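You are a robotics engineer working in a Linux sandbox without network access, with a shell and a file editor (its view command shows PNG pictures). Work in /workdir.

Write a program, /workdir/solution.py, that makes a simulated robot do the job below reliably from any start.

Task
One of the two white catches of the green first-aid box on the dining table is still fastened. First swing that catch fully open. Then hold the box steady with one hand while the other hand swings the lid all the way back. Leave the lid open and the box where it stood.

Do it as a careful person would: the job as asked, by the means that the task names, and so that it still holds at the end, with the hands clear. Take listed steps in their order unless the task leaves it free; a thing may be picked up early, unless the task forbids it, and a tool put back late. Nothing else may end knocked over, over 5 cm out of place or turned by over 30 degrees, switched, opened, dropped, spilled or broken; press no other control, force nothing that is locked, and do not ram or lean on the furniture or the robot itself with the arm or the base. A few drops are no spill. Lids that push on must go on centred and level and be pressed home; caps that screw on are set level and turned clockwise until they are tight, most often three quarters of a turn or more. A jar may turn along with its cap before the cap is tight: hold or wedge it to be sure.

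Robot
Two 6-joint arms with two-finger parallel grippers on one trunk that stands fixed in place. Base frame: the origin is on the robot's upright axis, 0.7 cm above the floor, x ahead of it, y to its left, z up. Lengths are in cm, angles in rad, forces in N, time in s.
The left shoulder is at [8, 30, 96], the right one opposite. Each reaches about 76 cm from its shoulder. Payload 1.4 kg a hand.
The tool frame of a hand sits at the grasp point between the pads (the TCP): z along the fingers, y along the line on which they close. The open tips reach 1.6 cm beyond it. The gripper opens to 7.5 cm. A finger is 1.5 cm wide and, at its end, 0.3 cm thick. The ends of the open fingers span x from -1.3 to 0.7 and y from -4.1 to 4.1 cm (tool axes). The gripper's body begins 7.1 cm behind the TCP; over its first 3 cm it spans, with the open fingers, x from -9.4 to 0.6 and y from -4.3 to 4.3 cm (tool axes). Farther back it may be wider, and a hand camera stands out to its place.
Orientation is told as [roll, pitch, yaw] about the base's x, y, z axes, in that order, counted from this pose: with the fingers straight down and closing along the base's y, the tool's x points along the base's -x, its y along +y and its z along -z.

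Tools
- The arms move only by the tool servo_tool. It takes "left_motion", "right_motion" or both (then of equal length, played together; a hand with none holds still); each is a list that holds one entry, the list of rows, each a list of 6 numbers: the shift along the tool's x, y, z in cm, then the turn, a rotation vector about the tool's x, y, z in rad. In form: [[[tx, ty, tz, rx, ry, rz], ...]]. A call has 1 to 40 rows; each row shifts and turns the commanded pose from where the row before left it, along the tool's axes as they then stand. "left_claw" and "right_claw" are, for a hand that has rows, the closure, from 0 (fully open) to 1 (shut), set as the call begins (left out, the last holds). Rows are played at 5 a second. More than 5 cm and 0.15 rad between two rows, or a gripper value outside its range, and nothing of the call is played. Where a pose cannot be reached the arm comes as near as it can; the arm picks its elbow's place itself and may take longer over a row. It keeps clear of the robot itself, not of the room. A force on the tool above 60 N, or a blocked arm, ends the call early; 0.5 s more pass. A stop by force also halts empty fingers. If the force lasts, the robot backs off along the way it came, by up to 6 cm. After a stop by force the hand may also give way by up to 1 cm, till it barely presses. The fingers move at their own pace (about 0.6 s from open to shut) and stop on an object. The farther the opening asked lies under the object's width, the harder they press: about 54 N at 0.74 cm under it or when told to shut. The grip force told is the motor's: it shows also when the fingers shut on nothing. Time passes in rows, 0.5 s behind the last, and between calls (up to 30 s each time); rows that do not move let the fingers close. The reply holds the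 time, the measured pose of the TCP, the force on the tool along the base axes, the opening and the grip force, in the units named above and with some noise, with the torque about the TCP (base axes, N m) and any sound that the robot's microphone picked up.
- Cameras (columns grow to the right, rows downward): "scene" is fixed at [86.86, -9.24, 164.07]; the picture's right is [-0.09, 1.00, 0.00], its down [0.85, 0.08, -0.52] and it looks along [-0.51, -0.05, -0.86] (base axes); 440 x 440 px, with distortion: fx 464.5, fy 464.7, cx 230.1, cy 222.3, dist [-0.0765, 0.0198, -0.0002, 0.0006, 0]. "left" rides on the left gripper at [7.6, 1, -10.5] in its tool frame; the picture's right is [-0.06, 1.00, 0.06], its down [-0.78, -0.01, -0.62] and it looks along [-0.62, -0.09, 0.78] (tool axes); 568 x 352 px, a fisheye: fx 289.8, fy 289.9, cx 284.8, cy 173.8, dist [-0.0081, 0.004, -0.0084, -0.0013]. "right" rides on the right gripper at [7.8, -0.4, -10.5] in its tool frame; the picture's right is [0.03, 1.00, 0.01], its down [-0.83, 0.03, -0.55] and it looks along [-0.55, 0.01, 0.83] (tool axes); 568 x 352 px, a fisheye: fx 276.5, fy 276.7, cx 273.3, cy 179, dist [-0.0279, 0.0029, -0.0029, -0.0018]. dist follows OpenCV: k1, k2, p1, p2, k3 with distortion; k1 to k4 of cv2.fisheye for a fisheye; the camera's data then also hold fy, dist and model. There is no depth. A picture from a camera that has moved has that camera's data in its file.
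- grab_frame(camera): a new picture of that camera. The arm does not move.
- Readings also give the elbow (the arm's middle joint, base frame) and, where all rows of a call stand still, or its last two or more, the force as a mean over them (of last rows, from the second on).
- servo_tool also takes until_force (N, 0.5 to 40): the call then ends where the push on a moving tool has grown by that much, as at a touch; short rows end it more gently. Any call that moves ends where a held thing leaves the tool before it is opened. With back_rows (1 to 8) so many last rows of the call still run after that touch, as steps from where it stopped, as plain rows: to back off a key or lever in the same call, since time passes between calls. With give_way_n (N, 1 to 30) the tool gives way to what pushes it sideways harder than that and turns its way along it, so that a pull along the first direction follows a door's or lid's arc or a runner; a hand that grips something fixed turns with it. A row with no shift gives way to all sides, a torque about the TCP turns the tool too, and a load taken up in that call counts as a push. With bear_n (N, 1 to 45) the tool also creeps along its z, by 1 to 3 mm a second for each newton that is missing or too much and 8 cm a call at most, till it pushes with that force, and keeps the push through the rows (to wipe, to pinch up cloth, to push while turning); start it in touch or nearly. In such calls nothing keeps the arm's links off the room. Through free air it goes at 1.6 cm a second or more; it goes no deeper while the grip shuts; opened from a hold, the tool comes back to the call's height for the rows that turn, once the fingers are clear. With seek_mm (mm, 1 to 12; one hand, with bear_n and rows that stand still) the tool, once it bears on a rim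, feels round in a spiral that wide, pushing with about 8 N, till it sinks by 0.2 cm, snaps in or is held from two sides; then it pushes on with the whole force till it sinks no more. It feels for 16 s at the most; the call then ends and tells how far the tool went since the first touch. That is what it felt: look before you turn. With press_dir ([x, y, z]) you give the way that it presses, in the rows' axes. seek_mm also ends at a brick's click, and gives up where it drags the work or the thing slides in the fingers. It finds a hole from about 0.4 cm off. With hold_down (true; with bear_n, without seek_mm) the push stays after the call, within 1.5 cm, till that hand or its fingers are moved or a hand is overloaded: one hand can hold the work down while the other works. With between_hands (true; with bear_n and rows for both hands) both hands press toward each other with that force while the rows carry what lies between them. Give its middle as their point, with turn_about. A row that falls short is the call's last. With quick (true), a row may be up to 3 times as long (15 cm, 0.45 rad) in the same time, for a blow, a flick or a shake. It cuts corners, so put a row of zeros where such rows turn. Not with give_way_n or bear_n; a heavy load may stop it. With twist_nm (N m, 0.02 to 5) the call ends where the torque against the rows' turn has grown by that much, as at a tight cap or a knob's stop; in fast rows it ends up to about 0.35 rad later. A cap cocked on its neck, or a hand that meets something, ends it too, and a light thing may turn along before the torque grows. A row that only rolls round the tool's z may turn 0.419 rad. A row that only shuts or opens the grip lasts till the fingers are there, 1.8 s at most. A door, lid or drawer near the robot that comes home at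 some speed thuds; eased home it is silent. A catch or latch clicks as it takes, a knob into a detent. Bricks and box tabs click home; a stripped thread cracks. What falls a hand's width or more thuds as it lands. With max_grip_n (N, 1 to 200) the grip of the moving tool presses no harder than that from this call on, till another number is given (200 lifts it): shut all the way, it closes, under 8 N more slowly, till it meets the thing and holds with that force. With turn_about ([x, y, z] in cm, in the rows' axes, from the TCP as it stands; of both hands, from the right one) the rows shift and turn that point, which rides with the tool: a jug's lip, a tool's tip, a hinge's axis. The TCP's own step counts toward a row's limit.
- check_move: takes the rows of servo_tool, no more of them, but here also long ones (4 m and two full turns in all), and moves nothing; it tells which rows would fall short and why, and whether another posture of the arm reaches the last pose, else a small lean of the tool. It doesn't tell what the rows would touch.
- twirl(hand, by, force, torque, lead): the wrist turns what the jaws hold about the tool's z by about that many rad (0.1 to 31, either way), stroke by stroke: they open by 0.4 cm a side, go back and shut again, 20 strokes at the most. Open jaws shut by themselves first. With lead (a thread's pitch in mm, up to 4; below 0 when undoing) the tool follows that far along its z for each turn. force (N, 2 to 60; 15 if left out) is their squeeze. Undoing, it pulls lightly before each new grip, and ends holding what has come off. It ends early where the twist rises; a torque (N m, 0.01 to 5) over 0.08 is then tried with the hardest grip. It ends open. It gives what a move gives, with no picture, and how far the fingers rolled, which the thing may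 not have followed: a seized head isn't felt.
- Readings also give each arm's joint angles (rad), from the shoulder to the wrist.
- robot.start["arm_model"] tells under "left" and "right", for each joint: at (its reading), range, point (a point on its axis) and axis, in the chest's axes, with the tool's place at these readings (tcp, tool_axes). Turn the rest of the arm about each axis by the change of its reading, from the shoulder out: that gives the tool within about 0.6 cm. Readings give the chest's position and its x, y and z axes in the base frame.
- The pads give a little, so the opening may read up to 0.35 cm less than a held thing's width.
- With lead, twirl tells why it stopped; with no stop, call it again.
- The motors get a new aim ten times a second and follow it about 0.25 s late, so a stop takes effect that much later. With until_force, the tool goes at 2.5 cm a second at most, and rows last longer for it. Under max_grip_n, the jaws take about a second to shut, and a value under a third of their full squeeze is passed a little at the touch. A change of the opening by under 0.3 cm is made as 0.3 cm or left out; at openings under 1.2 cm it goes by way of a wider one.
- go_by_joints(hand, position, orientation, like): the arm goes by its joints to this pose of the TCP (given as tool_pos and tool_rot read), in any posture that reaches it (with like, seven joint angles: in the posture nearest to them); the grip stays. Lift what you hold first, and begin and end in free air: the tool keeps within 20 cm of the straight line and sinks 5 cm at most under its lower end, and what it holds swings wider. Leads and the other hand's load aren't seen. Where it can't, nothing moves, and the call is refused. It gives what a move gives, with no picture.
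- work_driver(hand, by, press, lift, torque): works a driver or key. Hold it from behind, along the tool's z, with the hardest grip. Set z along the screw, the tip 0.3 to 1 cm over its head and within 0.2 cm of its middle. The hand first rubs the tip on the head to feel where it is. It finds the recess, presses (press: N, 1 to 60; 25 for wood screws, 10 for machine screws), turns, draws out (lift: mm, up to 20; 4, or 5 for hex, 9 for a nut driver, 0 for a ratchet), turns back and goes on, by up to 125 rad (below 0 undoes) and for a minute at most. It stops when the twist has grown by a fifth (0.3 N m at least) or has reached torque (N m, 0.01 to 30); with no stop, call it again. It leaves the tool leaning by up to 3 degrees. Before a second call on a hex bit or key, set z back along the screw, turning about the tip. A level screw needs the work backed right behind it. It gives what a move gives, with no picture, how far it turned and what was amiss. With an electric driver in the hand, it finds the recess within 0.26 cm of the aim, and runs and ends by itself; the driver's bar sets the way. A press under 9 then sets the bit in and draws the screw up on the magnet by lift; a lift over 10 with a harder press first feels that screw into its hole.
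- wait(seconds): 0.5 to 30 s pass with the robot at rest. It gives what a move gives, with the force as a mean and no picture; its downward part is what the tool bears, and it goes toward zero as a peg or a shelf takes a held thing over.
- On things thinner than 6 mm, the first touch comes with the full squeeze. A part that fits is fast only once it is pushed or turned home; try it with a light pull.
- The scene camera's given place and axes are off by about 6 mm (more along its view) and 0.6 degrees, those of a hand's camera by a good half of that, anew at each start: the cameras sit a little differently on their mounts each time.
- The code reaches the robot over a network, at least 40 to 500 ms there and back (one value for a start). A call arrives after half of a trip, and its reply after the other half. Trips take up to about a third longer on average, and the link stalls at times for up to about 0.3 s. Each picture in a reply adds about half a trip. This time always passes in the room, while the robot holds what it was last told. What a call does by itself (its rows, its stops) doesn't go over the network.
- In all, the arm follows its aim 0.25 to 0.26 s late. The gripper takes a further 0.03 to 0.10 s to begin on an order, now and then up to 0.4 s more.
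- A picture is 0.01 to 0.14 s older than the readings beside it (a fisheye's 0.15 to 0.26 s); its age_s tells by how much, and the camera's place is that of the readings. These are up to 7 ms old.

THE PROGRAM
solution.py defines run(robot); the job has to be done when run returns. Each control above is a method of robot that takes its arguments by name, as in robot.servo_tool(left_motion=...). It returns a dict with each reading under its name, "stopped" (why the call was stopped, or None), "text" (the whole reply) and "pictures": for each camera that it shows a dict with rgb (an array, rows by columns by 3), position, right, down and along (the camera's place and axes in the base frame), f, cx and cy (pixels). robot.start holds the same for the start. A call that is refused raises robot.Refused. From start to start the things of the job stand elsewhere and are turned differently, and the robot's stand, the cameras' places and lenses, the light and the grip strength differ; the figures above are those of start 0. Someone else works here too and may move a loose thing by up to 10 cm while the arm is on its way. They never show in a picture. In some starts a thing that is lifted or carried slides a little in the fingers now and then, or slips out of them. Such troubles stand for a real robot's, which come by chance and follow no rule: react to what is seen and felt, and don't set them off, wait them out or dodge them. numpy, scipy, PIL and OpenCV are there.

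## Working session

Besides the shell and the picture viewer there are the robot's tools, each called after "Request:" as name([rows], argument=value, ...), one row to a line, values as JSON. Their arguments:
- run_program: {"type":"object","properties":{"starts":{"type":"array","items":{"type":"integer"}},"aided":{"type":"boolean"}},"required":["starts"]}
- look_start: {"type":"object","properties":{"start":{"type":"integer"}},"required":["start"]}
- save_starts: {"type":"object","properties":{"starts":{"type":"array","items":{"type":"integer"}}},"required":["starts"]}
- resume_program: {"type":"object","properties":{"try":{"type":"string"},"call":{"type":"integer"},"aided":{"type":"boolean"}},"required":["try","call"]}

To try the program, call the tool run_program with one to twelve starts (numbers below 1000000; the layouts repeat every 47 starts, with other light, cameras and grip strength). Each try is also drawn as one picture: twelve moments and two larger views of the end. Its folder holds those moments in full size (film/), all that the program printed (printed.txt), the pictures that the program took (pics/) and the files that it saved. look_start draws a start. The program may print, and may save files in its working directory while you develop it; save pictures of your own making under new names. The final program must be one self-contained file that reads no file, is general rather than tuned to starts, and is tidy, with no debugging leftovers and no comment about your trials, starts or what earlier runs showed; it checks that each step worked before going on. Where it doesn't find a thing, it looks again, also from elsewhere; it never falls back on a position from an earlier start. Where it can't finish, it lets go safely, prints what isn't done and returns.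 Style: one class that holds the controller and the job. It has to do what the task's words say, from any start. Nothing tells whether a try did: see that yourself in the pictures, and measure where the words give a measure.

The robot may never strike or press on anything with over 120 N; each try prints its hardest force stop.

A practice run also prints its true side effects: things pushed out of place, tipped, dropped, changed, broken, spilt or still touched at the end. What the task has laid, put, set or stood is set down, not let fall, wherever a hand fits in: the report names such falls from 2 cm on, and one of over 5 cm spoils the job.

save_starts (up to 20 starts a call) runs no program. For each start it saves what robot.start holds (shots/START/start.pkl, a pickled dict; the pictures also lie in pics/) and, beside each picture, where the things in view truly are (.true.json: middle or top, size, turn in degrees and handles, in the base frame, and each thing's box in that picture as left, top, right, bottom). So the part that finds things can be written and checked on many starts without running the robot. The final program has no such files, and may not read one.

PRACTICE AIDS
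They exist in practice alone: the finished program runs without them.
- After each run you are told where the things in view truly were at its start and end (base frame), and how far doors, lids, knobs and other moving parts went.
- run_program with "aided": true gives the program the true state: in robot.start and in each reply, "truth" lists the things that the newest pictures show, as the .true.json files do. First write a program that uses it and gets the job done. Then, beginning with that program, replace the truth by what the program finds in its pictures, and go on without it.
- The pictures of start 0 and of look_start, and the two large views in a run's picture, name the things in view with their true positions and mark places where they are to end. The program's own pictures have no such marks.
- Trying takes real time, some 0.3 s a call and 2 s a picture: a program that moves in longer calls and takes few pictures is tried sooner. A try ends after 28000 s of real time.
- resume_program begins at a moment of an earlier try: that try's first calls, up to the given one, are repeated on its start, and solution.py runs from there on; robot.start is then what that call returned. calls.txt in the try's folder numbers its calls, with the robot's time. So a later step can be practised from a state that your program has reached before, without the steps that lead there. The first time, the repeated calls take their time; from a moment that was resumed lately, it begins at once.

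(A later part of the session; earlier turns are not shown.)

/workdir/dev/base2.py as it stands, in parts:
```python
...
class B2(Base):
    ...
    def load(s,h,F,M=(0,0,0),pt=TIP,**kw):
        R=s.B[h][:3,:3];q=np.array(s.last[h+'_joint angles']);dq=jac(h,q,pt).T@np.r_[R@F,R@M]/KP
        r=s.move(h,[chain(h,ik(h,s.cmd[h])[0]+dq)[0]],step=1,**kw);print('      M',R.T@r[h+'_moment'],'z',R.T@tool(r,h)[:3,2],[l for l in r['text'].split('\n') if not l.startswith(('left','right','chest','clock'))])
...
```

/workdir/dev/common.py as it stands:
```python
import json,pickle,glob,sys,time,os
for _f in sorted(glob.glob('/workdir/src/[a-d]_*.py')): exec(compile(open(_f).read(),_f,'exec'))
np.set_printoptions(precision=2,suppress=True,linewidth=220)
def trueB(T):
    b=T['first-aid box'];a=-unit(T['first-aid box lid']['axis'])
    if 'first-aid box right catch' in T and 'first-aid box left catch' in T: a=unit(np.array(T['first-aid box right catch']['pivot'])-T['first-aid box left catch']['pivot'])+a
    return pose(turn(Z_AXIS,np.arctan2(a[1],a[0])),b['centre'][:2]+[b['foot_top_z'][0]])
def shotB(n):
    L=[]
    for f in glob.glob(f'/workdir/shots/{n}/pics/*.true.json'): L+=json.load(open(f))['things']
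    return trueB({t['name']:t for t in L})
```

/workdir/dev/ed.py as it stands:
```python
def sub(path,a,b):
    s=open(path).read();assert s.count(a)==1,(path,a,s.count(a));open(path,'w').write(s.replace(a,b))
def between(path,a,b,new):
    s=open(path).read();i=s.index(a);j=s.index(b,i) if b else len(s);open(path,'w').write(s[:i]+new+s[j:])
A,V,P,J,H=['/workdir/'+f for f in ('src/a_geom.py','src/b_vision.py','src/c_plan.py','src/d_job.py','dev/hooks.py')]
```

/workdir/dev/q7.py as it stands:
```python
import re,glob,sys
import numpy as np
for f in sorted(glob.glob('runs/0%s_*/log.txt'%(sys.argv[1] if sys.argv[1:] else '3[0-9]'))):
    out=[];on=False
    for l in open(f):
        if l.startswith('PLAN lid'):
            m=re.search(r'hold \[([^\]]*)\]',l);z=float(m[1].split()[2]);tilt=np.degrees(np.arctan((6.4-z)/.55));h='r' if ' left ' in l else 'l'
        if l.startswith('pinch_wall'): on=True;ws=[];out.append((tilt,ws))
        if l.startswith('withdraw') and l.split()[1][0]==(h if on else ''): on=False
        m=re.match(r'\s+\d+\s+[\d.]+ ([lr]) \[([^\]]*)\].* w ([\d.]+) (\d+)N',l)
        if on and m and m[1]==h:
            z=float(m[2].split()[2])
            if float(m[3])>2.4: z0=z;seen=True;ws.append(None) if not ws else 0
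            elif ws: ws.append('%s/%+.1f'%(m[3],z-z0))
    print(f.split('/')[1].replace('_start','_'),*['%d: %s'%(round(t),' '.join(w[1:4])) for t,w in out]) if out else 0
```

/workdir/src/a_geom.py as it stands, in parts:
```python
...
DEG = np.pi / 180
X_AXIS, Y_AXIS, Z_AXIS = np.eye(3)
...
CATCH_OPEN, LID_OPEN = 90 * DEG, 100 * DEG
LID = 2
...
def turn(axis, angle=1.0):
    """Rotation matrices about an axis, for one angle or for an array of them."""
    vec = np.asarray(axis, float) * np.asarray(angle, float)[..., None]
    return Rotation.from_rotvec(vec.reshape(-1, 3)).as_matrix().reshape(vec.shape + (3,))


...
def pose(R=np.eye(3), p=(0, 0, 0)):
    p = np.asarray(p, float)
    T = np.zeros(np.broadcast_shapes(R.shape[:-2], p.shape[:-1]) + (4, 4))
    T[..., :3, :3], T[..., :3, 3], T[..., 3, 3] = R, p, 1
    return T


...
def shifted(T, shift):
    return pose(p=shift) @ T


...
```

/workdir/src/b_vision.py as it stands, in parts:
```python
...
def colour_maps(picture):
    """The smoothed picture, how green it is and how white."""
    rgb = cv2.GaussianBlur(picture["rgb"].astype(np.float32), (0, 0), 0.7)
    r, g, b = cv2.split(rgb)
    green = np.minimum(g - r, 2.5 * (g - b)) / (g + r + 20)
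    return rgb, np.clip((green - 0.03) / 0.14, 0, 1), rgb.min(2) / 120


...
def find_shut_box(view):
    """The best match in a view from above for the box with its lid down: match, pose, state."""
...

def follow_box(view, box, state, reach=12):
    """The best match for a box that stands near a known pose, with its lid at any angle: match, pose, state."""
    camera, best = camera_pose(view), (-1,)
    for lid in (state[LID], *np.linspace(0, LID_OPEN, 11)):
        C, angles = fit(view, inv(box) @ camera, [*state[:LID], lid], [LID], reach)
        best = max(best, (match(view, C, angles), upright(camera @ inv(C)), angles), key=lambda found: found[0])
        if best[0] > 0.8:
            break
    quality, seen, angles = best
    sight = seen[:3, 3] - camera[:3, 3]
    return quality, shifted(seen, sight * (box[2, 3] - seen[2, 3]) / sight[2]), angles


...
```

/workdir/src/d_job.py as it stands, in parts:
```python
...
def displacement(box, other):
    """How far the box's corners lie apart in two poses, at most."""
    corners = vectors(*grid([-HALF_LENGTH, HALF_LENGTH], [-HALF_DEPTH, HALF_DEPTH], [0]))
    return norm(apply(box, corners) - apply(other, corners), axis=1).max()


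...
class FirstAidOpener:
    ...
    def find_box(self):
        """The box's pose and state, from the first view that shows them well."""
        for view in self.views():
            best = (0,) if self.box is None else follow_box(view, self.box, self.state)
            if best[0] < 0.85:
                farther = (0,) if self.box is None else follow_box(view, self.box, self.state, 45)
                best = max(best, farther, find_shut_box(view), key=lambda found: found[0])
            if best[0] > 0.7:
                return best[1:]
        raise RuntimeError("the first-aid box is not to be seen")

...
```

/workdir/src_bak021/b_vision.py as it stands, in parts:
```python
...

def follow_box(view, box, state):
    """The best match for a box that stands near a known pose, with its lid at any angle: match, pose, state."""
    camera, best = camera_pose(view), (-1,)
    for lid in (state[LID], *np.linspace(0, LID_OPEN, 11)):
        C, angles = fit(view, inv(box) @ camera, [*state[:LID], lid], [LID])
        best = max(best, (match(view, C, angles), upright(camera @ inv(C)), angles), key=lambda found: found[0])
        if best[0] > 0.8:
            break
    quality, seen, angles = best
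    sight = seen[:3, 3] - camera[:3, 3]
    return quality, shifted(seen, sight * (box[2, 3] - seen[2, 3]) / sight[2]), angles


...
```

Request:
run_program(starts=[32,38,70,76,57,22,34,20], aided=true)

```text
start 32: the program ran to its end; ended at 180 s after 88 calls; force stops 0; side effects: none; picture: runs/034_start32/film.png
truly, at the start (base frame, cm): first-aid box left catch middle [60.2, 5.5, 83.2], turned to 0.0 degrees (shut 0.0, open 90.0); first-aid box middle [51.5, 13.7, 79.3], turned 89.0 degrees; first-aid box lid middle [51.5, 13.7, 83.5], turned to -0.0 degrees (shut 0.0, open 100.0); first-aid box right catch middle [63.3, 21.5, 80.5], turned to 90.0 degrees (shut 0.0, open 90.0); bandage roll middle [46.9, 4.8, 78.7]; apple middle [79.4, 34.9, 80.3], turned 126.0 degrees; apple middle [80.2, 27.3, 80.3], turned -174.0 degrees; fruit bowl middle [82.0, 31.4, 79.4], turned 126.0 degrees
truly, at the end (base frame, cm): first-aid box left catch middle [61.5, 5.0, 80.5], turned to 90.0 degrees (shut 0.0, open 90.0); first-aid box middle [50.3, 13.6, 79.3], turned 87.0 degrees; first-aid box lid middle [39.5, 14.2, 91.5], turned to 100.0 degrees (shut 0.0, open 100.0); plaster pack middle [47.6, 19.8, 77.4], turned 90.0 degrees; gauze pack middle [54.9, 19.4, 76.7], turned 85.0 degrees; bandage roll middle [45.6, 9.4, 78.7]; first-aid box right catch middle [62.3, 21.0, 80.5], turned to 90.0 degrees (shut 0.0, open 90.0); saline bottle flap middle [54.3, 10.5, 81.5], turned to -0.0 degrees (shut 0.0, open 130.0); saline bottle middle [54.1, 10.5, 78.7], turned 87.0 degrees; bandage roll middle [45.4, 4.8, 78.7]; saline bottle flap middle [54.1, 7.2, 81.5], turned to -0.0 degrees (shut 0.0, open 130.0); saline bottle middle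 [54.0, 7.2, 78.7], turned 87.0 degrees; saline bottle flap middle [53.9, 3.9, 81.5], turned to -0.0 degrees (shut 0.0, open 130.0); saline bottle middle [53.8, 3.9, 78.7], turned 87.0 degrees
truly, parts that move: first-aid box left catch turns from 0 (shut) to 90 (open) degrees: 0 at the start, 0 to 90 on the way, 90 at the end; first-aid box lid turns from 0 (shut) to 100 (open) degrees: -0 at the start, -0 to 100 on the way, 100 at the end; first-aid box right catch turns from 0 (shut) to 90 (open) degrees: 90 at the start, 90 to 90 on the way, 90 at the end; saline bottle flap turns from 0 (shut) to 130 (open) degrees: -0 at the start, -0 to -0 on the way, -0 at the end; saline bottle flap turns from 0 (shut) to 130 (open) degrees: -0 at the start, -0 to -0 on the way, -0 at the end; saline bottle flap turns from 0 (shut) to 130 (open) degrees: -0 at the start, -0 to -0 on the way, -0 at the end; saline bottle flap turns from 0 (shut) to 130 (open) degrees: -0 at the start, -0 to -0 on the way, -0 at the end; saline bottle flap turns from 0 (shut) to 130 (open) degrees: -0 at the start, -0 to -0 on the way, -0 at the end
Done: the catch and the lid are open.
END ang [90.0, 90.0, 100.0] box [-0.1  1.2  0. ] -2 0 maxd 1.2 {}

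start 38: the program ran to its end; ended at 211 s after 118 calls; force stops 0; side effects: none; picture: runs/034_start38/film.png
truly, at the start (base frame, cm): first-aid box left catch middle [66.9, -7.3, 82.4], turned to 0.0 degrees (shut 0.0, open 90.0); first-aid box middle [55.4, -10.7, 78.4], turned 148.0 degrees; first-aid box lid middle [55.5, -10.7, 82.7], turned to -0.0 degrees (shut 0.0, open 100.0); plaster pack middle [48.8, -10.1, 76.5], turned 151.0 degrees; first-aid box right catch middle [54.7, 3.4, 79.6], turned to 90.0 degrees (shut 0.0, open 90.0); right charger bay spring contact middle [53.6, 64.4, 84.2], slid to -0.0 (shut 0.0, open 0.3); left charger bay spring contact middle [49.8, 69.1, 84.2], slid to -0.0 (shut 0.0, open 0.3); battery charger middle [53.3, 68.1, 83.4], turned -52.0 degrees; draughts piece middle [82.9, -27.4, 76.6], turned 127.0 degrees
truly, at the end (base frame, cm): first-aid box left catch middle [68.2, -5.3, 79.6], turned to 90.0 degrees (shut 0.0, open 90.0); first-aid box middle [55.3, -10.9, 78.4], turned 148.0 degrees; first-aid box lid middle [49.6, -20.0, 90.7], turned to 100.0 degrees (shut 0.0, open 100.0); bandage roll middle [56.8, -17.0, 77.8]; battery charger middle [53.3, 68.1, 83.4], turned -52.0 degrees; bandage roll middle [60.6, -19.4, 77.8]; plaster pack middle [48.6, -10.3, 76.5], turned 151.0 degrees; rechargeable battery middle [42.7, 75.1, 83.0], turned -52.0 degrees; battery tray middle [39.6, 78.9, 82.6], turned -52.0 degrees; saline bottle flap middle [59.9, -8.9, 81.4], turned to -0.0 degrees (shut 0.0, open 130.0); saline bottle flap middle [62.7, -10.7, 81.4], turned to -0.0 degrees (shut 0.0, open 130.0); saline bottle middle [59.8, -9.1, 78.2], turned 148.0 degrees; saline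 bottle flap middle [65.5, -12.4, 81.4], turned to -0.0 degrees (shut 0.0, open 130.0); saline bottle middle [62.6, -10.8, 78.2], turned 148.0 degrees; gauze pack middle [52.5, -4.1, 76.0], turned 146.0 degrees; first-aid box right catch middle [54.7, 3.2, 79.6], turned to 90.0 degrees (shut 0.0, open 90.0)
truly, parts that move: first-aid box left catch turns from 0 (shut) to 90 (open) degrees: 0 at the start, 0 to 90 on the way, 90 at the end; first-aid box lid turns from 0 (shut) to 100 (open) degrees: -0 at the start, -0 to 100 on the way, 100 at the end; first-aid box right catch turns from 0 (shut) to 90 (open) degrees: 90 at the start, 90 to 90 on the way, 90 at the end; right charger bay spring contact slides from 0 (shut) to 3 (open) mm: -0 at the start, -0 to -0 on the way, -0 at the end; left charger bay spring contact slides from 0 (shut) to 3 (open) mm: -0 at the start, -0 to -0 on the way, -0 at the end; saline bottle flap turns from 0 (shut) to 130 (open) degrees: -0 at the start, -0 to -0 on the way, -0 at the end; saline bottle flap turns from 0 (shut) to 130 (open) degrees: -0 at the start, -0 to -0 on the way, -0 at the end; saline bottle flap turns from 0 (shut) to 130 (open) degrees: -0 at the start, -0 to -0 on the way, -0 at the end
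Done: the catch and the lid are open.
END ang [90.0, 90.0, 100.0] box [-0.   0.2  0. ] 0 0 maxd 0.3 {}

start 70: the program ran to its end; ended at 196 s after 111 calls; force stops 0; side effects: none; picture: runs/034_start70/film.png
truly, at the start (base frame, cm): first-aid box left catch middle [54.3, -9.4, 81.6], turned to 0.0 degrees (shut 0.0, open 90.0); first-aid box middle [54.3, 2.6, 77.6], turned 42.0 degrees; first-aid box lid middle [54.4, 2.5, 81.9], turned to -0.0 degrees (shut 0.0, open 100.0); plaster pack middle [56.8, 8.8, 75.9], turned 45.0 degrees; bandage roll middle [48.1, 2.9, 77.1]; bandage roll middle [44.7, -0.1, 77.1]; apple middle [70.9, 27.8, 78.7], turned 108.0 degrees; apple middle [69.4, 20.3, 78.7], turned 168.0 degrees; fruit bowl middle [72.3, 23.6, 77.7], turned 108.0 degrees; lemon middle [76.6, 22.8, 78.3], turned -132.0 degrees; first-aid box right catch middle [68.1, -0.8, 78.8], turned to 90.0 degrees (shut 0.0, open 90.0); draughts piece middle [75.6, -12.0, 75.8], turned 120.0 degrees; draughts piece middle [79.7, -18.1, 75.8], turned 120.0 degrees
truly, at the end (base frame, cm): first-aid box left catch middle [55.8, -11.5, 78.8], turned to 90.0 degrees (shut 0.0, open 90.0); first-aid box middle [54.0, 2.5, 77.6], turned 42.0 degrees; first-aid box lid middle [46.8, 10.5, 89.9], turned to 100.0 degrees (shut 0.0, open 100.0); saline bottle flap middle [49.7, -7.0, 80.2], turned to -0.0 degrees (shut 0.0, open 130.0); saline bottle middle [49.6, -6.9, 77.2], turned 42.0 degrees; saline bottle flap middle [52.2, -4.8, 80.2], turned to -0.0 degrees (shut 0.0, open 130.0); apple middle [70.9, 27.8, 78.7], turned 108.0 degrees; saline bottle middle [52.1, -4.7, 77.2], turned 42.0 degrees; plaster pack middle [56.4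, 8.7, 75.9], turned 45.0 degrees; bandage roll middle [47.7, 2.8, 77.1]; apple middle [69.4, 20.3, 78.7], turned 168.0 degrees; bandage roll middle [44.3, -0.3, 77.1]; saline bottle flap middle [54.6, -2.6, 80.2], turned to -0.0 degrees (shut 0.0, open 130.0)
truly, parts that move: first-aid box left catch turns from 0 (shut) to 90 (open) degrees: 0 at the start, 0 to 90 on the way, 90 at the end; first-aid box lid turns from 0 (shut) to 100 (open) degrees: -0 at the start, -0 to 100 on the way, 100 at the end; first-aid box right catch turns from 0 (shut) to 90 (open) degrees: 90 at the start, 90 to 90 on the way, 90 at the end; saline bottle flap turns from 0 (shut) to 130 (open) degrees: -0 at the start, -0 to -0 on the way, -0 at the end; saline bottle flap turns from 0 (shut) to 130 (open) degrees: -0 at the start, -0 to -0 on the way, -0 at the end; saline bottle flap turns from 0 (shut) to 130 (open) degrees: -0 at the start, -0 to -0 on the way, -0 at the end; saline bottle flap turns from 0 (shut) to 130 (open) degrees: -0 at the start, -0 to -0 on the way, -0 at the end; saline bottle flap turns from 0 (shut) to 130 (open) degrees: -0 at the start, -0 to -0 on the way, -0 at the end
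Done: the catch and the lid are open.
END ang [90.0, 90.0, 100.0] box [-0.3  0.1  0. ] 0 0 maxd 2.6 {}

start 76: the program ran to its end; ended at 194 s after 100 calls; force stops 0; side effects: none; picture: runs/034_start76/film.png
truly, at the start (base frame, cm): first-aid box left catch middle [51.1, -18.5, 82.1], turned to 0.0 degrees (shut 0.0, open 90.0); first-aid box middle [54.3, -7.0, 78.2], turned 26.0 degrees; first-aid box lid middle [54.3, -7.1, 82.4], turned to -0.0 degrees (shut 0.0, open 100.0); bandage roll middle [44.3, -7.0, 77.6]; bandage roll middle [48.4, -5.0, 77.6]; first-aid box right catch middle [66.6, -13.9, 79.4], turned to 90.0 degrees (shut 0.0, open 90.0); plaster pack middle [58.4, -1.7, 76.4], turned 29.0 degrees; right charger bay spring contact middle [44.3, 66.2, 83.9], slid to -0.0 (shut 0.0, open 0.3); battery charger middle [43.7, 69.8, 83.2], turned -46.0 degrees; apple middle [78.1, 20.9, 79.2], turned 178.0 degrees
truly, at the end (base frame, cm): first-aid box left catch middle [52.3, -20.8, 79.4], turned to 90.0 degrees (shut 0.0, open 90.0); first-aid box middle [54.4, -6.8, 78.2], turned 26.0 degrees; first-aid box lid middle [49.6, 2.8, 90.4], turned to 100.0 degrees (shut 0.0, open 100.0); saline bottle flap middle [47.7, -14.8, 80.5], turned to -0.0 degrees (shut 0.0, open 130.0); saline bottle middle [47.6, -14.6, 77.7], turned 26.0 degrees; saline bottle flap middle [50.6, -13.3, 80.5], turned to -0.0 degrees (shut 0.0, open 130.0); saline bottle middle [50.6, -13.2, 77.7], turned 26.0 degrees; saline bottle flap middle [53.6, -11.9, 80.5], turned to -0.0 degrees (shut 0.0, open 130.0); saline bottle middle [53.6, -11.7, 77.7], turned 26.0 degrees; bandage roll middle [44.3, -6.9, 77.6]; bandage roll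 middle [48.4, -4.9, 77.6]; first-aid box right catch middle [66.7, -13.8, 79.4], turned to 90.0 degrees (shut 0.0, open 90.0)
truly, parts that move: first-aid box left catch turns from 0 (shut) to 90 (open) degrees: 0 at the start, 0 to 90 on the way, 90 at the end; first-aid box lid turns from 0 (shut) to 100 (open) degrees: -0 at the start, -0 to 100 on the way, 100 at the end; first-aid box right catch turns from 0 (shut) to 90 (open) degrees: 90 at the start, 90 to 90 on the way, 90 at the end; right charger bay spring contact slides from 0 (shut) to 3 (open) mm: -0 at the start, -0 to -0 on the way, -0 at the end; saline bottle flap turns from 0 (shut) to 130 (open) degrees: -0 at the start, -0 to -0 on the way, -0 at the end; saline bottle flap turns from 0 (shut) to 130 (open) degrees: -0 at the start, -0 to -0 on the way, -0 at the end; saline bottle flap turns from 0 (shut) to 130 (open) degrees: -0 at the start, -0 to -0 on the way, -0 at the end; saline bottle flap turns from 0 (shut) to 130 (open) degrees: -0 at the start, -0 to -0 on the way, -0 at the end
Done: the catch and the lid are open.
END ang [90.0, 90.0, 100.0] box [0.2 0.1 0. ] 0 0 maxd 0.2 {}

start 57: the program ran to its end; ended at 209 s after 107 calls; force stops 0; side effects: none; picture: runs/034_start57/film.png
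truly, at the start (base frame, cm): first-aid box left catch middle [55.5, -13.4, 83.4], turned to 0.0 degrees (shut 0.0, open 90.0); first-aid box middle [51.2, -2.2, 79.4], turned 63.0 degrees; first-aid box lid middle [51.2, -2.2, 83.6], turned to -0.0 degrees (shut 0.0, open 100.0); bandage roll middle [43.2, -8.3, 78.8]; bandage roll middle [45.2, -4.2, 78.8]; plaster pack middle [51.2, 4.5, 77.6], turned 66.0 degrees; right charger bay spring contact middle [50.6, 62.5, 85.1], slid to -0.0 (shut 0.0, open 0.3); battery charger middle [50.4, 66.1, 84.4], turned -52.0 degrees; first-aid box right catch middle [65.2, -0.3, 80.6], turned to 90.0 degrees (shut 0.0, open 90.0); apple middle [78.2, 18.1, 80.5], turned 158.0 degrees; draughts piece middle [80.4, -33.0, 77.6], turned 118.0 degrees; draughts piece middle [81.6, -28.0, 77.6], turned 118.0 degrees
truly, at the end (base frame, cm): first-aid box left catch middle [57.9, -14.5, 80.6], turned to 90.0 degrees (shut 0.0, open 90.0); first-aid box middle [51.1, -2.1, 79.4], turned 63.0 degrees; first-aid box lid middle [41.5, 2.8, 91.6], turned to 100.0 degrees (shut 0.0, open 100.0); saline bottle flap middle [50.5, -12.4, 82.3], turned to -0.0 degrees (shut 0.0, open 130.0); saline bottle middle [50.4, -12.4, 79.2], turned 63.0 degrees; bandage roll middle [43.1, -8.2, 78.8]; saline bottle flap middle [52.0, -9.5, 82.3], turned to -0.0 degrees (shut 0.0, open 130.0); saline bottle middle [51.9, -9.4, 79.2], turned 63.0 degrees; saline bottle flap middle [53.5, -6.6, 82.3], turned to -0.0 degrees (shut 0.0, open 130.0); bandage roll middle [45.2, -4.1, 78.8]; saline bottle middle [53.4, -6.5, 79.2], turned 63.0 degrees; plaster pack middle [51.1, 4.6, 77.6], turned 66.0 degrees
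truly, parts that move: first-aid box left catch turns from 0 (shut) to 90 (open) degrees: 0 at the start, 0 to 90 on the way, 90 at the end; first-aid box lid turns from 0 (shut) to 100 (open) degrees: -0 at the start, -0 to 100 on the way, 100 at the end; right charger bay spring contact slides from 0 (shut) to 3 (open) mm: -0 at the start, -0 to -0 on the way, -0 at the end; first-aid box right catch turns from 0 (shut) to 90 (open) degrees: 90 at the start, 90 to 90 on the way, 90 at the end; saline bottle flap turns from 0 (shut) to 130 (open) degrees: -0 at the start, -0 to -0 on the way, -0 at the end; saline bottle flap turns from 0 (shut) to 130 (open) degrees: -0 at the start, -0 to -0 on the way, -0 at the end; saline bottle flap turns from 0 (shut) to 130 (open) degrees: -0 at the start, -0 to -0 on the way, -0 at the end; saline bottle flap turns from 0 (shut) to 130 (open) degrees: -0 at the start, -0 to -0 on the way, -0 at the end
Done: the catch and the lid are open.
END ang [90.0, 90.0, 100.0] box [0.  0.1 0. ] 0 0 maxd 0.1 {}

start 22: the program ran to its end; ended at 229 s after 111 calls; force stops 0; side effects: none; picture: runs/034_start22/film.png
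truly, at the start (base frame, cm): first-aid box left catch middle [60.8, 17.2, 81.9], turned to 0.0 degrees (shut 0.0, open 90.0); first-aid box middle [52.9, 8.2, 77.9], turned -180.0 degrees; first-aid box lid middle [52.9, 8.3, 82.1], turned to -0.0 degrees (shut 0.0, open 100.0); first-aid box right catch middle [44.8, 19.8, 79.1], turned to 90.0 degrees (shut 0.0, open 90.0); plaster pack middle [46.9, 5.2, 76.0], turned -177.0 degrees; apple middle [78.8, 26.9, 79.0], turned 166.0 degrees; apple middle [80.6, 34.3, 79.0], turned 106.0 degrees; fruit bowl middle [81.8, 30.0, 78.0], turned 106.0 degrees
truly, at the end (base frame, cm): first-aid box left catch middle [61.2, 18.9, 79.1], turned to 90.0 degrees (shut 0.0, open 90.0); first-aid box middle [53.1, 7.3, 77.9], turned 180.0 degrees; first-aid box lid middle [53.0, -3.5, 90.2], turned to 100.0 degrees (shut 0.0, open 100.0); first-aid box right catch middle [45.2, 19.0, 79.1], turned to 90.0 degrees (shut 0.0, open 90.0); gauze pack middle [47.1, 11.7, 75.4], turned 178.0 degrees; saline bottle flap middle [56.0, 11.5, 80.3], turned to -0.0 degrees (shut 0.0, open 130.0); battery charger middle [41.2, 75.3, 82.9], turned -43.0 degrees; saline bottle middle [56.0, 11.3, 77.5], turned 180.0 degrees; saline bottle flap middle [59.3, 11.5, 80.3], turned to -0.0 degrees (shut 0.0, open 130.0); saline bottle middle [59.3, 11.3, 77.5], turned 180.0 degrees; plaster pack middle [47.1, 4.3, 76.0], turned -177.0 degrees; saline bottle flap middle [62.6, 11.5, 80.3], turned to -0.0 degrees (shut 0.0, open 130.0); saline bottle middle [62.6, 11.3, 77.5], turned 180.0 degrees
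truly, parts that move: first-aid box left catch turns from 0 (shut) to 90 (open) degrees: 0 at the start, 0 to 90 on the way, 90 at the end; first-aid box lid turns from 0 (shut) to 100 (open) degrees: -0 at the start, -0 to 100 on the way, 100 at the end; first-aid box right catch turns from 0 (shut) to 90 (open) degrees: 90 at the start, 90 to 90 on the way, 90 at the end; corn flake dispenser knob turns from 0 (shut) to 360 (open) degrees: -0 at the start, -0 to -0 on the way, -0 at the end; saline bottle flap turns from 0 (shut) to 130 (open) degrees: -0 at the start, -0 to -0 on the way, -0 at the end; saline bottle flap turns from 0 (shut) to 130 (open) degrees: -0 at the start, -0 to -0 on the way, -0 at the end; saline bottle flap turns from 0 (shut) to 130 (open) degrees: -0 at the start, -0 to -0 on the way, -0 at the end; saline bottle flap turns from 0 (shut) to 130 (open) degrees: -0 at the start, -0 to -0 on the way, -0 at the end
Done: the catch and the lid are open.
END ang [90.0, 90.0, 100.0] box [-0.2  0.9  0. ] 0 0 maxd 1.0 {}

start 34: the program ran to its end; ended at 183 s after 101 calls; force stops 0; side effects: none; picture: runs/034_start34/film.png
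truly, at the start (base frame, cm): first-aid box left catch middle [50.6, -1.5, 81.8], turned to 0.0 degrees (shut 0.0, open 90.0); first-aid box middle [47.7, 10.1, 77.8], turned 56.0 degrees; first-aid box lid middle [47.7, 10.0, 82.1], turned to -0.0 degrees (shut 0.0, open 100.0); bandage roll middle [39.0, 5.0, 77.2]; first-aid box right catch middle [61.8, 10.2, 79.0], turned to 90.0 degrees (shut 0.0, open 90.0); apple middle [72.1, 24.5, 78.9], turned 149.0 degrees; fruit bowl middle [75.9, 22.2, 77.9], turned 149.0 degrees; apple middle [75.9, 17.8, 78.9], turned -151.0 degrees; lemon middle [79.7, 24.4, 78.5], turned -91.0 degrees
truly, at the end (base frame, cm): first-aid box left catch middle [52.4, -3.1, 79.0], turned to 90.0 degrees (shut 0.0, open 90.0); first-aid box middle [47.2, 10.1, 77.8], turned 56.0 degrees; first-aid box lid middle [38.3, 16.1, 90.1], turned to 100.0 degrees (shut 0.0, open 100.0); plaster pack middle [48.1, 16.7, 76.0], turned 59.0 degrees; bandage roll middle [41.1, 8.8, 77.2]; gauze pack middle [54.2, 12.7, 75.3], turned 54.0 degrees; bandage roll middle [38.5, 5.0, 77.2]; saline bottle flap middle [49.1, 5.4, 80.0], turned to -0.0 degrees (shut 0.0, open 130.0); saline bottle middle [49.0, 5.5, 77.3], turned 56.0 degrees; saline bottle flap middle [47.3, 2.6, 80.0], turned to -0.0 degrees (shut 0.0, open 130.0); saline bottle middle [47.1, 2.7, 77.3], turned 56.0 degrees; first-aid box right catch middle [61.4, 10.2, 79.0], turned to 90.0 degrees (shut 0.0, open 90.0); saline bottle flap middle [45.4, -0.1, 80.0], turned to -0.0 degrees (shut 0.0, open 130.0); apple middle [72.1, 24.5, 78.9], turned 149.0 degrees; saline bottle middle [45.3, 0.0, 77.3], turned 56.0 degrees
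truly, parts that move: first-aid box left catch turns from 0 (shut) to 90 (open) degrees: 0 at the start, 0 to 90 on the way, 90 at the end; first-aid box lid turns from 0 (shut) to 100 (open) degrees: -0 at the start, -0 to 100 on the way, 100 at the end; first-aid box right catch turns from 0 (shut) to 90 (open) degrees: 90 at the start, 90 to 90 on the way, 90 at the end; saline bottle flap turns from 0 (shut) to 130 (open) degrees: -0 at the start, -0 to -0 on the way, -0 at the end; saline bottle flap turns from 0 (shut) to 130 (open) degrees: -0 at the start, -0 to -0 on the way, -0 at the end; saline bottle flap turns from 0 (shut) to 130 (open) degrees: -0 at the start, -0 to -0 on the way, -0 at the end; saline bottle flap turns from 0 (shut) to 130 (open) degrees: -0 at the start, -0 to -0 on the way, -0 at the end; saline bottle flap turns from 0 (shut) to 130 (open) degrees: -0 at the start, -0 to -0 on the way, -0 at the end
Done: the catch and the lid are open.
END ang [90.0, 90.0, 100.0] box [-0.3  0.4  0. ] 0 0 maxd 0.5 {}

start 20: the program ran to its end; ended at 200 s after 110 calls; force stops 0; side effects: none; picture: runs/034_start20/film.png
truly, at the start (base frame, cm): first-aid box left catch middle [59.0, -8.0, 82.1], turned to 0.0 degrees (shut 0.0, open 90.0); first-aid box middle [53.3, 2.5, 78.1], turned 71.0 degrees; first-aid box lid middle [53.3, 2.4, 82.4], turned to -0.0 degrees (shut 0.0, open 100.0); plaster pack middle [52.4, 9.1, 76.3], turned 74.0 degrees; bandage roll middle [46.1, -4.6, 77.5]; bandage roll middle [47.6, -0.3, 77.5]; first-aid box right catch middle [66.9, 6.1, 79.3], turned to 90.0 degrees (shut 0.0, open 90.0); apple middle [76.4, 27.7, 79.2], turned -168.0 degrees; fruit bowl middle [80.7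, 28.6, 78.2], turned -168.0 degrees; lemon middle [82.0, 32.8, 78.8], turned -48.0 degrees
truly, at the end (base frame, cm): first-aid box left catch middle [61.5, -9.0, 79.3], turned to 90.0 degrees (shut 0.0, open 90.0); first-aid box middle [53.2, 2.5, 78.1], turned 71.0 degrees; first-aid box lid middle [43.0, 6.0, 90.4], turned to 100.0 degrees (shut 0.0, open 100.0); plaster pack middle [52.4, 9.1, 76.3], turned 74.0 degrees; saline bottle flap middle [53.9, -7.9, 80.7], turned to -0.0 degrees (shut 0.0, open 130.0); bandage roll middle [46.0, -4.6, 77.5]; saline bottle middle [53.8, -7.8, 77.8], turned 71.0 degrees; saline bottle flap middle [55.0, -4.8, 80.7], turned to -0.0 degrees (shut 0.0, open 130.0); saline bottle middle [54.9, -4.7, 77.8], turned 71.0 degrees; bandage roll middle [47.5, -0.3, 77.5]; gauze pack middle [59.2, 6.7, 75.7], turned 69.0 degrees
truly, parts that move: first-aid box left catch turns from 0 (shut) to 90 (open) degrees: 0 at the start, 0 to 90 on the way, 90 at the end; first-aid box lid turns from 0 (shut) to 100 (open) degrees: -0 at the start, -0 to 100 on the way, 100 at the end; first-aid box right catch turns from 0 (shut) to 90 (open) degrees: 90 at the start, 90 to 90 on the way, 90 at the end; saline bottle flap turns from 0 (shut) to 130 (open) degrees: -0 at the start, -0 to -0 on the way, -0 at the end; saline bottle flap turns from 0 (shut) to 130 (open) degrees: -0 at the start, -0 to -0 on the way, -0 at the end; saline bottle flap turns from 0 (shut) to 130 (open) degrees: -0 at the start, -0 to -0 on the way, -0 at the end
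Done: the catch and the lid are open.
END ang [90.0, 90.0, 100.0] box [-0.   0.1  0. ] 0 0 maxd 0.1 {}
```

```bash
cd /workdir && python3 dev/q7.py 34; dev/K 034_start70 "PLAN lid" 260 | cut -c100-; dev/L 034_start70 66 104 | cut -c1-135 | grep -v "PLAN\|LOC\|TRK"
```

```text
034_20 44: 1.73/-0.5 1.73/-0.5 1.73/-0.5
034_22 47: 1.86/-0.4 1.86/-0.4 1.86/-0.4
034_32 44: 2.17/-0.9 2.17/-0.9 2.17/-0.9
034_34 44: 1.81/-0.5 1.81/-0.5 1.81/-0.5
034_38 44: 1.46/-0.3 1.46/-0.3 1.46/-0.3
034_57 44: 2.03/-0.7 2.03/-0.7 2.03/-0.7
034_70 44: 1.39/-0.3 1.39/-0.3 1.39/-0.3
034_76 44: 1.74/-0.6 1.74/-0.6 1.71/-0.6
.] tip [0.16 -10.7 6.79] hold [-12. -6. 5.87] z [0.69 -0. -0.72] crack 14
 66 100.3 l [0.2 -10.3 7.08] dq [0 -4 22 -1 1 -3] F [-5 4 0] w 4.07 13N lid[0.0] box [0.2 0.7 0.] -1 0
 67 101.5 l [0.2 -10.3 7.08] dq [0 -4 22 -1 1 -3] F [-6 3 0] w 4.07 12N lid[0.0] box [0.2 0.7 0.] -1 0
brace_box right
 68 109.6 r [-15.35 -6.29 11.48] dq [2 3 6 -1 -3 2] F [-1 -1 2] w 7.49 0N lid[-0.0] box [0.2 0.7 0.] -1 0
 71 111.6 r [-14.97 -7.84 11.57] dq [2 3 7 -3 -5 4] F [0 -1 2] w 0.0 38N lid[-0.0] box [0.2 0.7 0.] -1 0
 72 113.8 r [-13.61 -5.87 5.58] dq [0 7 2 0 -1 2] F [-1 -1 2] w 0.0 39N lid[-0.0] box [0.2 0.7 0.] -1 0
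 73 114.8 r [-13.5 -6.01 5.7] dq [-1 2 2 1 -2 0] F [0 -1 1] w 0.0 39N lid[-0.0] box [0.2 0.7 0.] -1 0
 75 116.8 r [-12.72 -6.05 5.56] dq [8 11 -14 -3 6 3] F [-4 -2 2] w 0.0 38N lid[-0.0] box [0.2 0.7 0.] -1 0
carry_lid left 0.33873289105639254 0.10471975511965978
 78 123.8 l a 16.4 off [0.92 0.79] dq [8 -31 8 15 -23 -5] F [6 -1 -2] w 4.05 11N lid[17.1] box [-0.1 1.9 0.] 0 0
 78 123.8 r [-12.96 -5.74 5.32] dq [6 15 -21 -19 6 4] F [-5 -3 2] w 0.0 38N lid[17.1] box [-0.1 1.9 0.] 0 0
pinch_wall right
 80 125.6 r [-13.85 -5.83 7.22] dq [2 -15 4 6 -9 -5] F [4 2 -2] w 0.0 38N lid[17.0] box [-0.1 2. 0.] 0 0
 81 127.2 r [-14.02 -5.79 7.06] dq [3 -15 -1 10 -9 -5] F [3 1 -1] w 3.01 0N lid[17.0] box [-0.1 2. 0.] 0 0
 82 128.4 r [-13.89 -5.97 7.5] dq [0 -15 -11 4 -5 -2] F [-1 1 -4] w 3.01 0N lid[17.0] box [-0.1 2. 0.] 0 0
 84 130.2 r [-12.1 -5.95 5.96] dq [2 16 -15 -9 2 5] F [-3 -2 2] w 3.01 0N lid[17.4] box [-0.1 2. 0.] 0 0
 86 131.4 r [-12.39 -5.9 5.49] dq [5 0 -5 1 7 6] F [2 -1 -1] w 3.01 0N lid[17.4] box [-0.1 2. 0.] 0 0
 87 132.6 r [-12.09 -6.04 5.76] dq [8 -2 -6 -7 9 9] F [0 -1 -1] w 3.01 0N lid[17.4] box [-0.1 2. 0.] 0 0
 89 135.2 r [-12.26 -6.24 5.44] dq [2 36 26 98 39 -24] F [2 1 7] w 1.39 14N lid[17.4] box [-0.3 2. 0.] 0 0
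 90 136.4 r [-12.27 -6.24 5.44] dq [2 37 26 98 39 -24] F [2 1 6] w 1.39 14N lid[17.4] box [-0.3 2. 0.] 0 0
 91 137.7 r [-12.27 -6.24 5.44] dq [2 37 26 98 39 -24] F [3 2 7] w 1.39 14N lid[17.5] box [-0.3 2. 0.] 0 0
carry_lid left 1.7802358370342162 0.061086523819801536
 92 145.1 l a 38.9 off [-0.06 0.21] dq [0 -25 7 -11 -15 -8] F [4 -2 -1] w 4.01 10N lid[40.4] box [-0.3 2. 0.] 0 0
 94 152.7 l a 62.5 off [0.1 0.24] dq [-5 -18 2 -21 -25 0] F [4 -2 -2] w 4.01 8N lid[63.8] box [-0.3 2. 0.] 0 0
 96 160.2 l a 85.9 off [0.05 0.15] dq [-9 -13 3 -27 -31 -8] F [4 -2 -1] w 4.01 10N lid[86.8] box [-0.4 2.1 0.] 1 0
 98 165.8 l a 100.6 off [-0.11 -0.] dq [-17 4 9 -14 -25 -8] F [1 -4 3] w 4.01 10N lid[100.0] box [-0.5 2.6 0.] 1 0
withdraw left
 100 167.4 l [0.03 11.44 25.39] dq [-15 4 5 -14 -16 -2] F [1 -1 1] w 6.43 0N lid[100.0] box [-0.5 2.6 0.] 1 0
 101 170.4 l [-0.58 15.92 29.73] dq [-6 9 -10 -11 -5 2] F [1 0 -2] w 6.43 0N lid[100.0] box [-0.5 2.6 0.] 1 0
 102 178.4 l [9.31 38.9 22.36] dq [-8 13 -11 2 4 -4] F [-4 -2 -2] w 6.43 0N lid[100.0] box [-0.5 2.6 0.] 1 0
put_back right
 104 181.0 r [-12.13 -7.07 5.38] dq [-18 48 12 71 72 -7] F [-4 1 8] w 1.33 13N lid[100.0] box [-0.6 2. 0.] 1 0
```

```bash
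cd /workdir && python3 - <<'E'
exec(open('dev/ed.py').read())
sub(V,'def follow_box(view, box, state, reach=12):','def follow_box(view, box, state):')
sub(V,'''    for lid in (state[LID], *np.linspace(0, LID_OPEN, 11)):
''','''    for lid, reach in itertools.product((state[LID], *np.linspace(0, LID_OPEN, 11)), (12, 45)):
''')
sub(J,'''                farther = (0,) if self.box is None else follow_box(view, self.box, self.state, 45)
                best = max(best, farther, find_shut_box(view), key=lambda found: found[0])
''','''                best = max(best, find_shut_box(view), key=lambda found: found[0])
''')
E
cat > dev/q8.py <<'E'
exec(open('/workdir/dev/common.py').read())
from multiprocessing import Pool
def one(r):
    L=[e for e in pickle.load(open(f'runs/{r}/log.pkl','rb')) if e['cam']=='scene' and e['box'] is not None]
    rng=np.random.default_rng(1);out=[]
    for e in L[::2]:
        v=dict(e['view'],maps=colour_maps(e['view']));q0,B0,s0=follow_box(v,e['box'],e['state0'])
        for d in (0,3,6,10):
            a=rng.uniform(0,6.3);B=shifted(B0,[d*np.cos(a),d*np.sin(a),0])@pose(turn(Z_AXIS,rng.uniform(-1,1)*d*DEG*2))
            t=time.process_time();q,B1,s=follow_box(v,B,e['state0']);out.append((d,q,displacement(B1,B0),abs(s[2]-s0[2])/DEG,time.process_time()-t))
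    return out
with Pool(2) as P: R=np.array(sum(P.map(one,['034_start32','034_start70','034_start22','033_start56']),[]))
for d in (0,3,6,10):
    r=R[R[:,0]==d];ok=r[:,1]>0.7
    print(d,len(r),'found',ok.sum(),'wrong',(ok&((r[:,2]>1)|(r[:,3]>4))).sum(),'best wrong q',r[(r[:,2]>1),1].max(initial=0).round(2),'t',r[:,4].mean().round(1),r[:,4].max().round(1))
E
timeout 560 python3 dev/q8.py
```

```text
0 26 found 26 wrong 0 best wrong q 0.0 t 0.0 0.0
3 26 found 26 wrong 0 best wrong q 0.0 t 0.1 0.1
6 26 found 26 wrong 0 best wrong q 0.0 t 0.2 0.9
10 26 found 8 wrong 1 best wrong q 0.39 t 1.2 1.7
```

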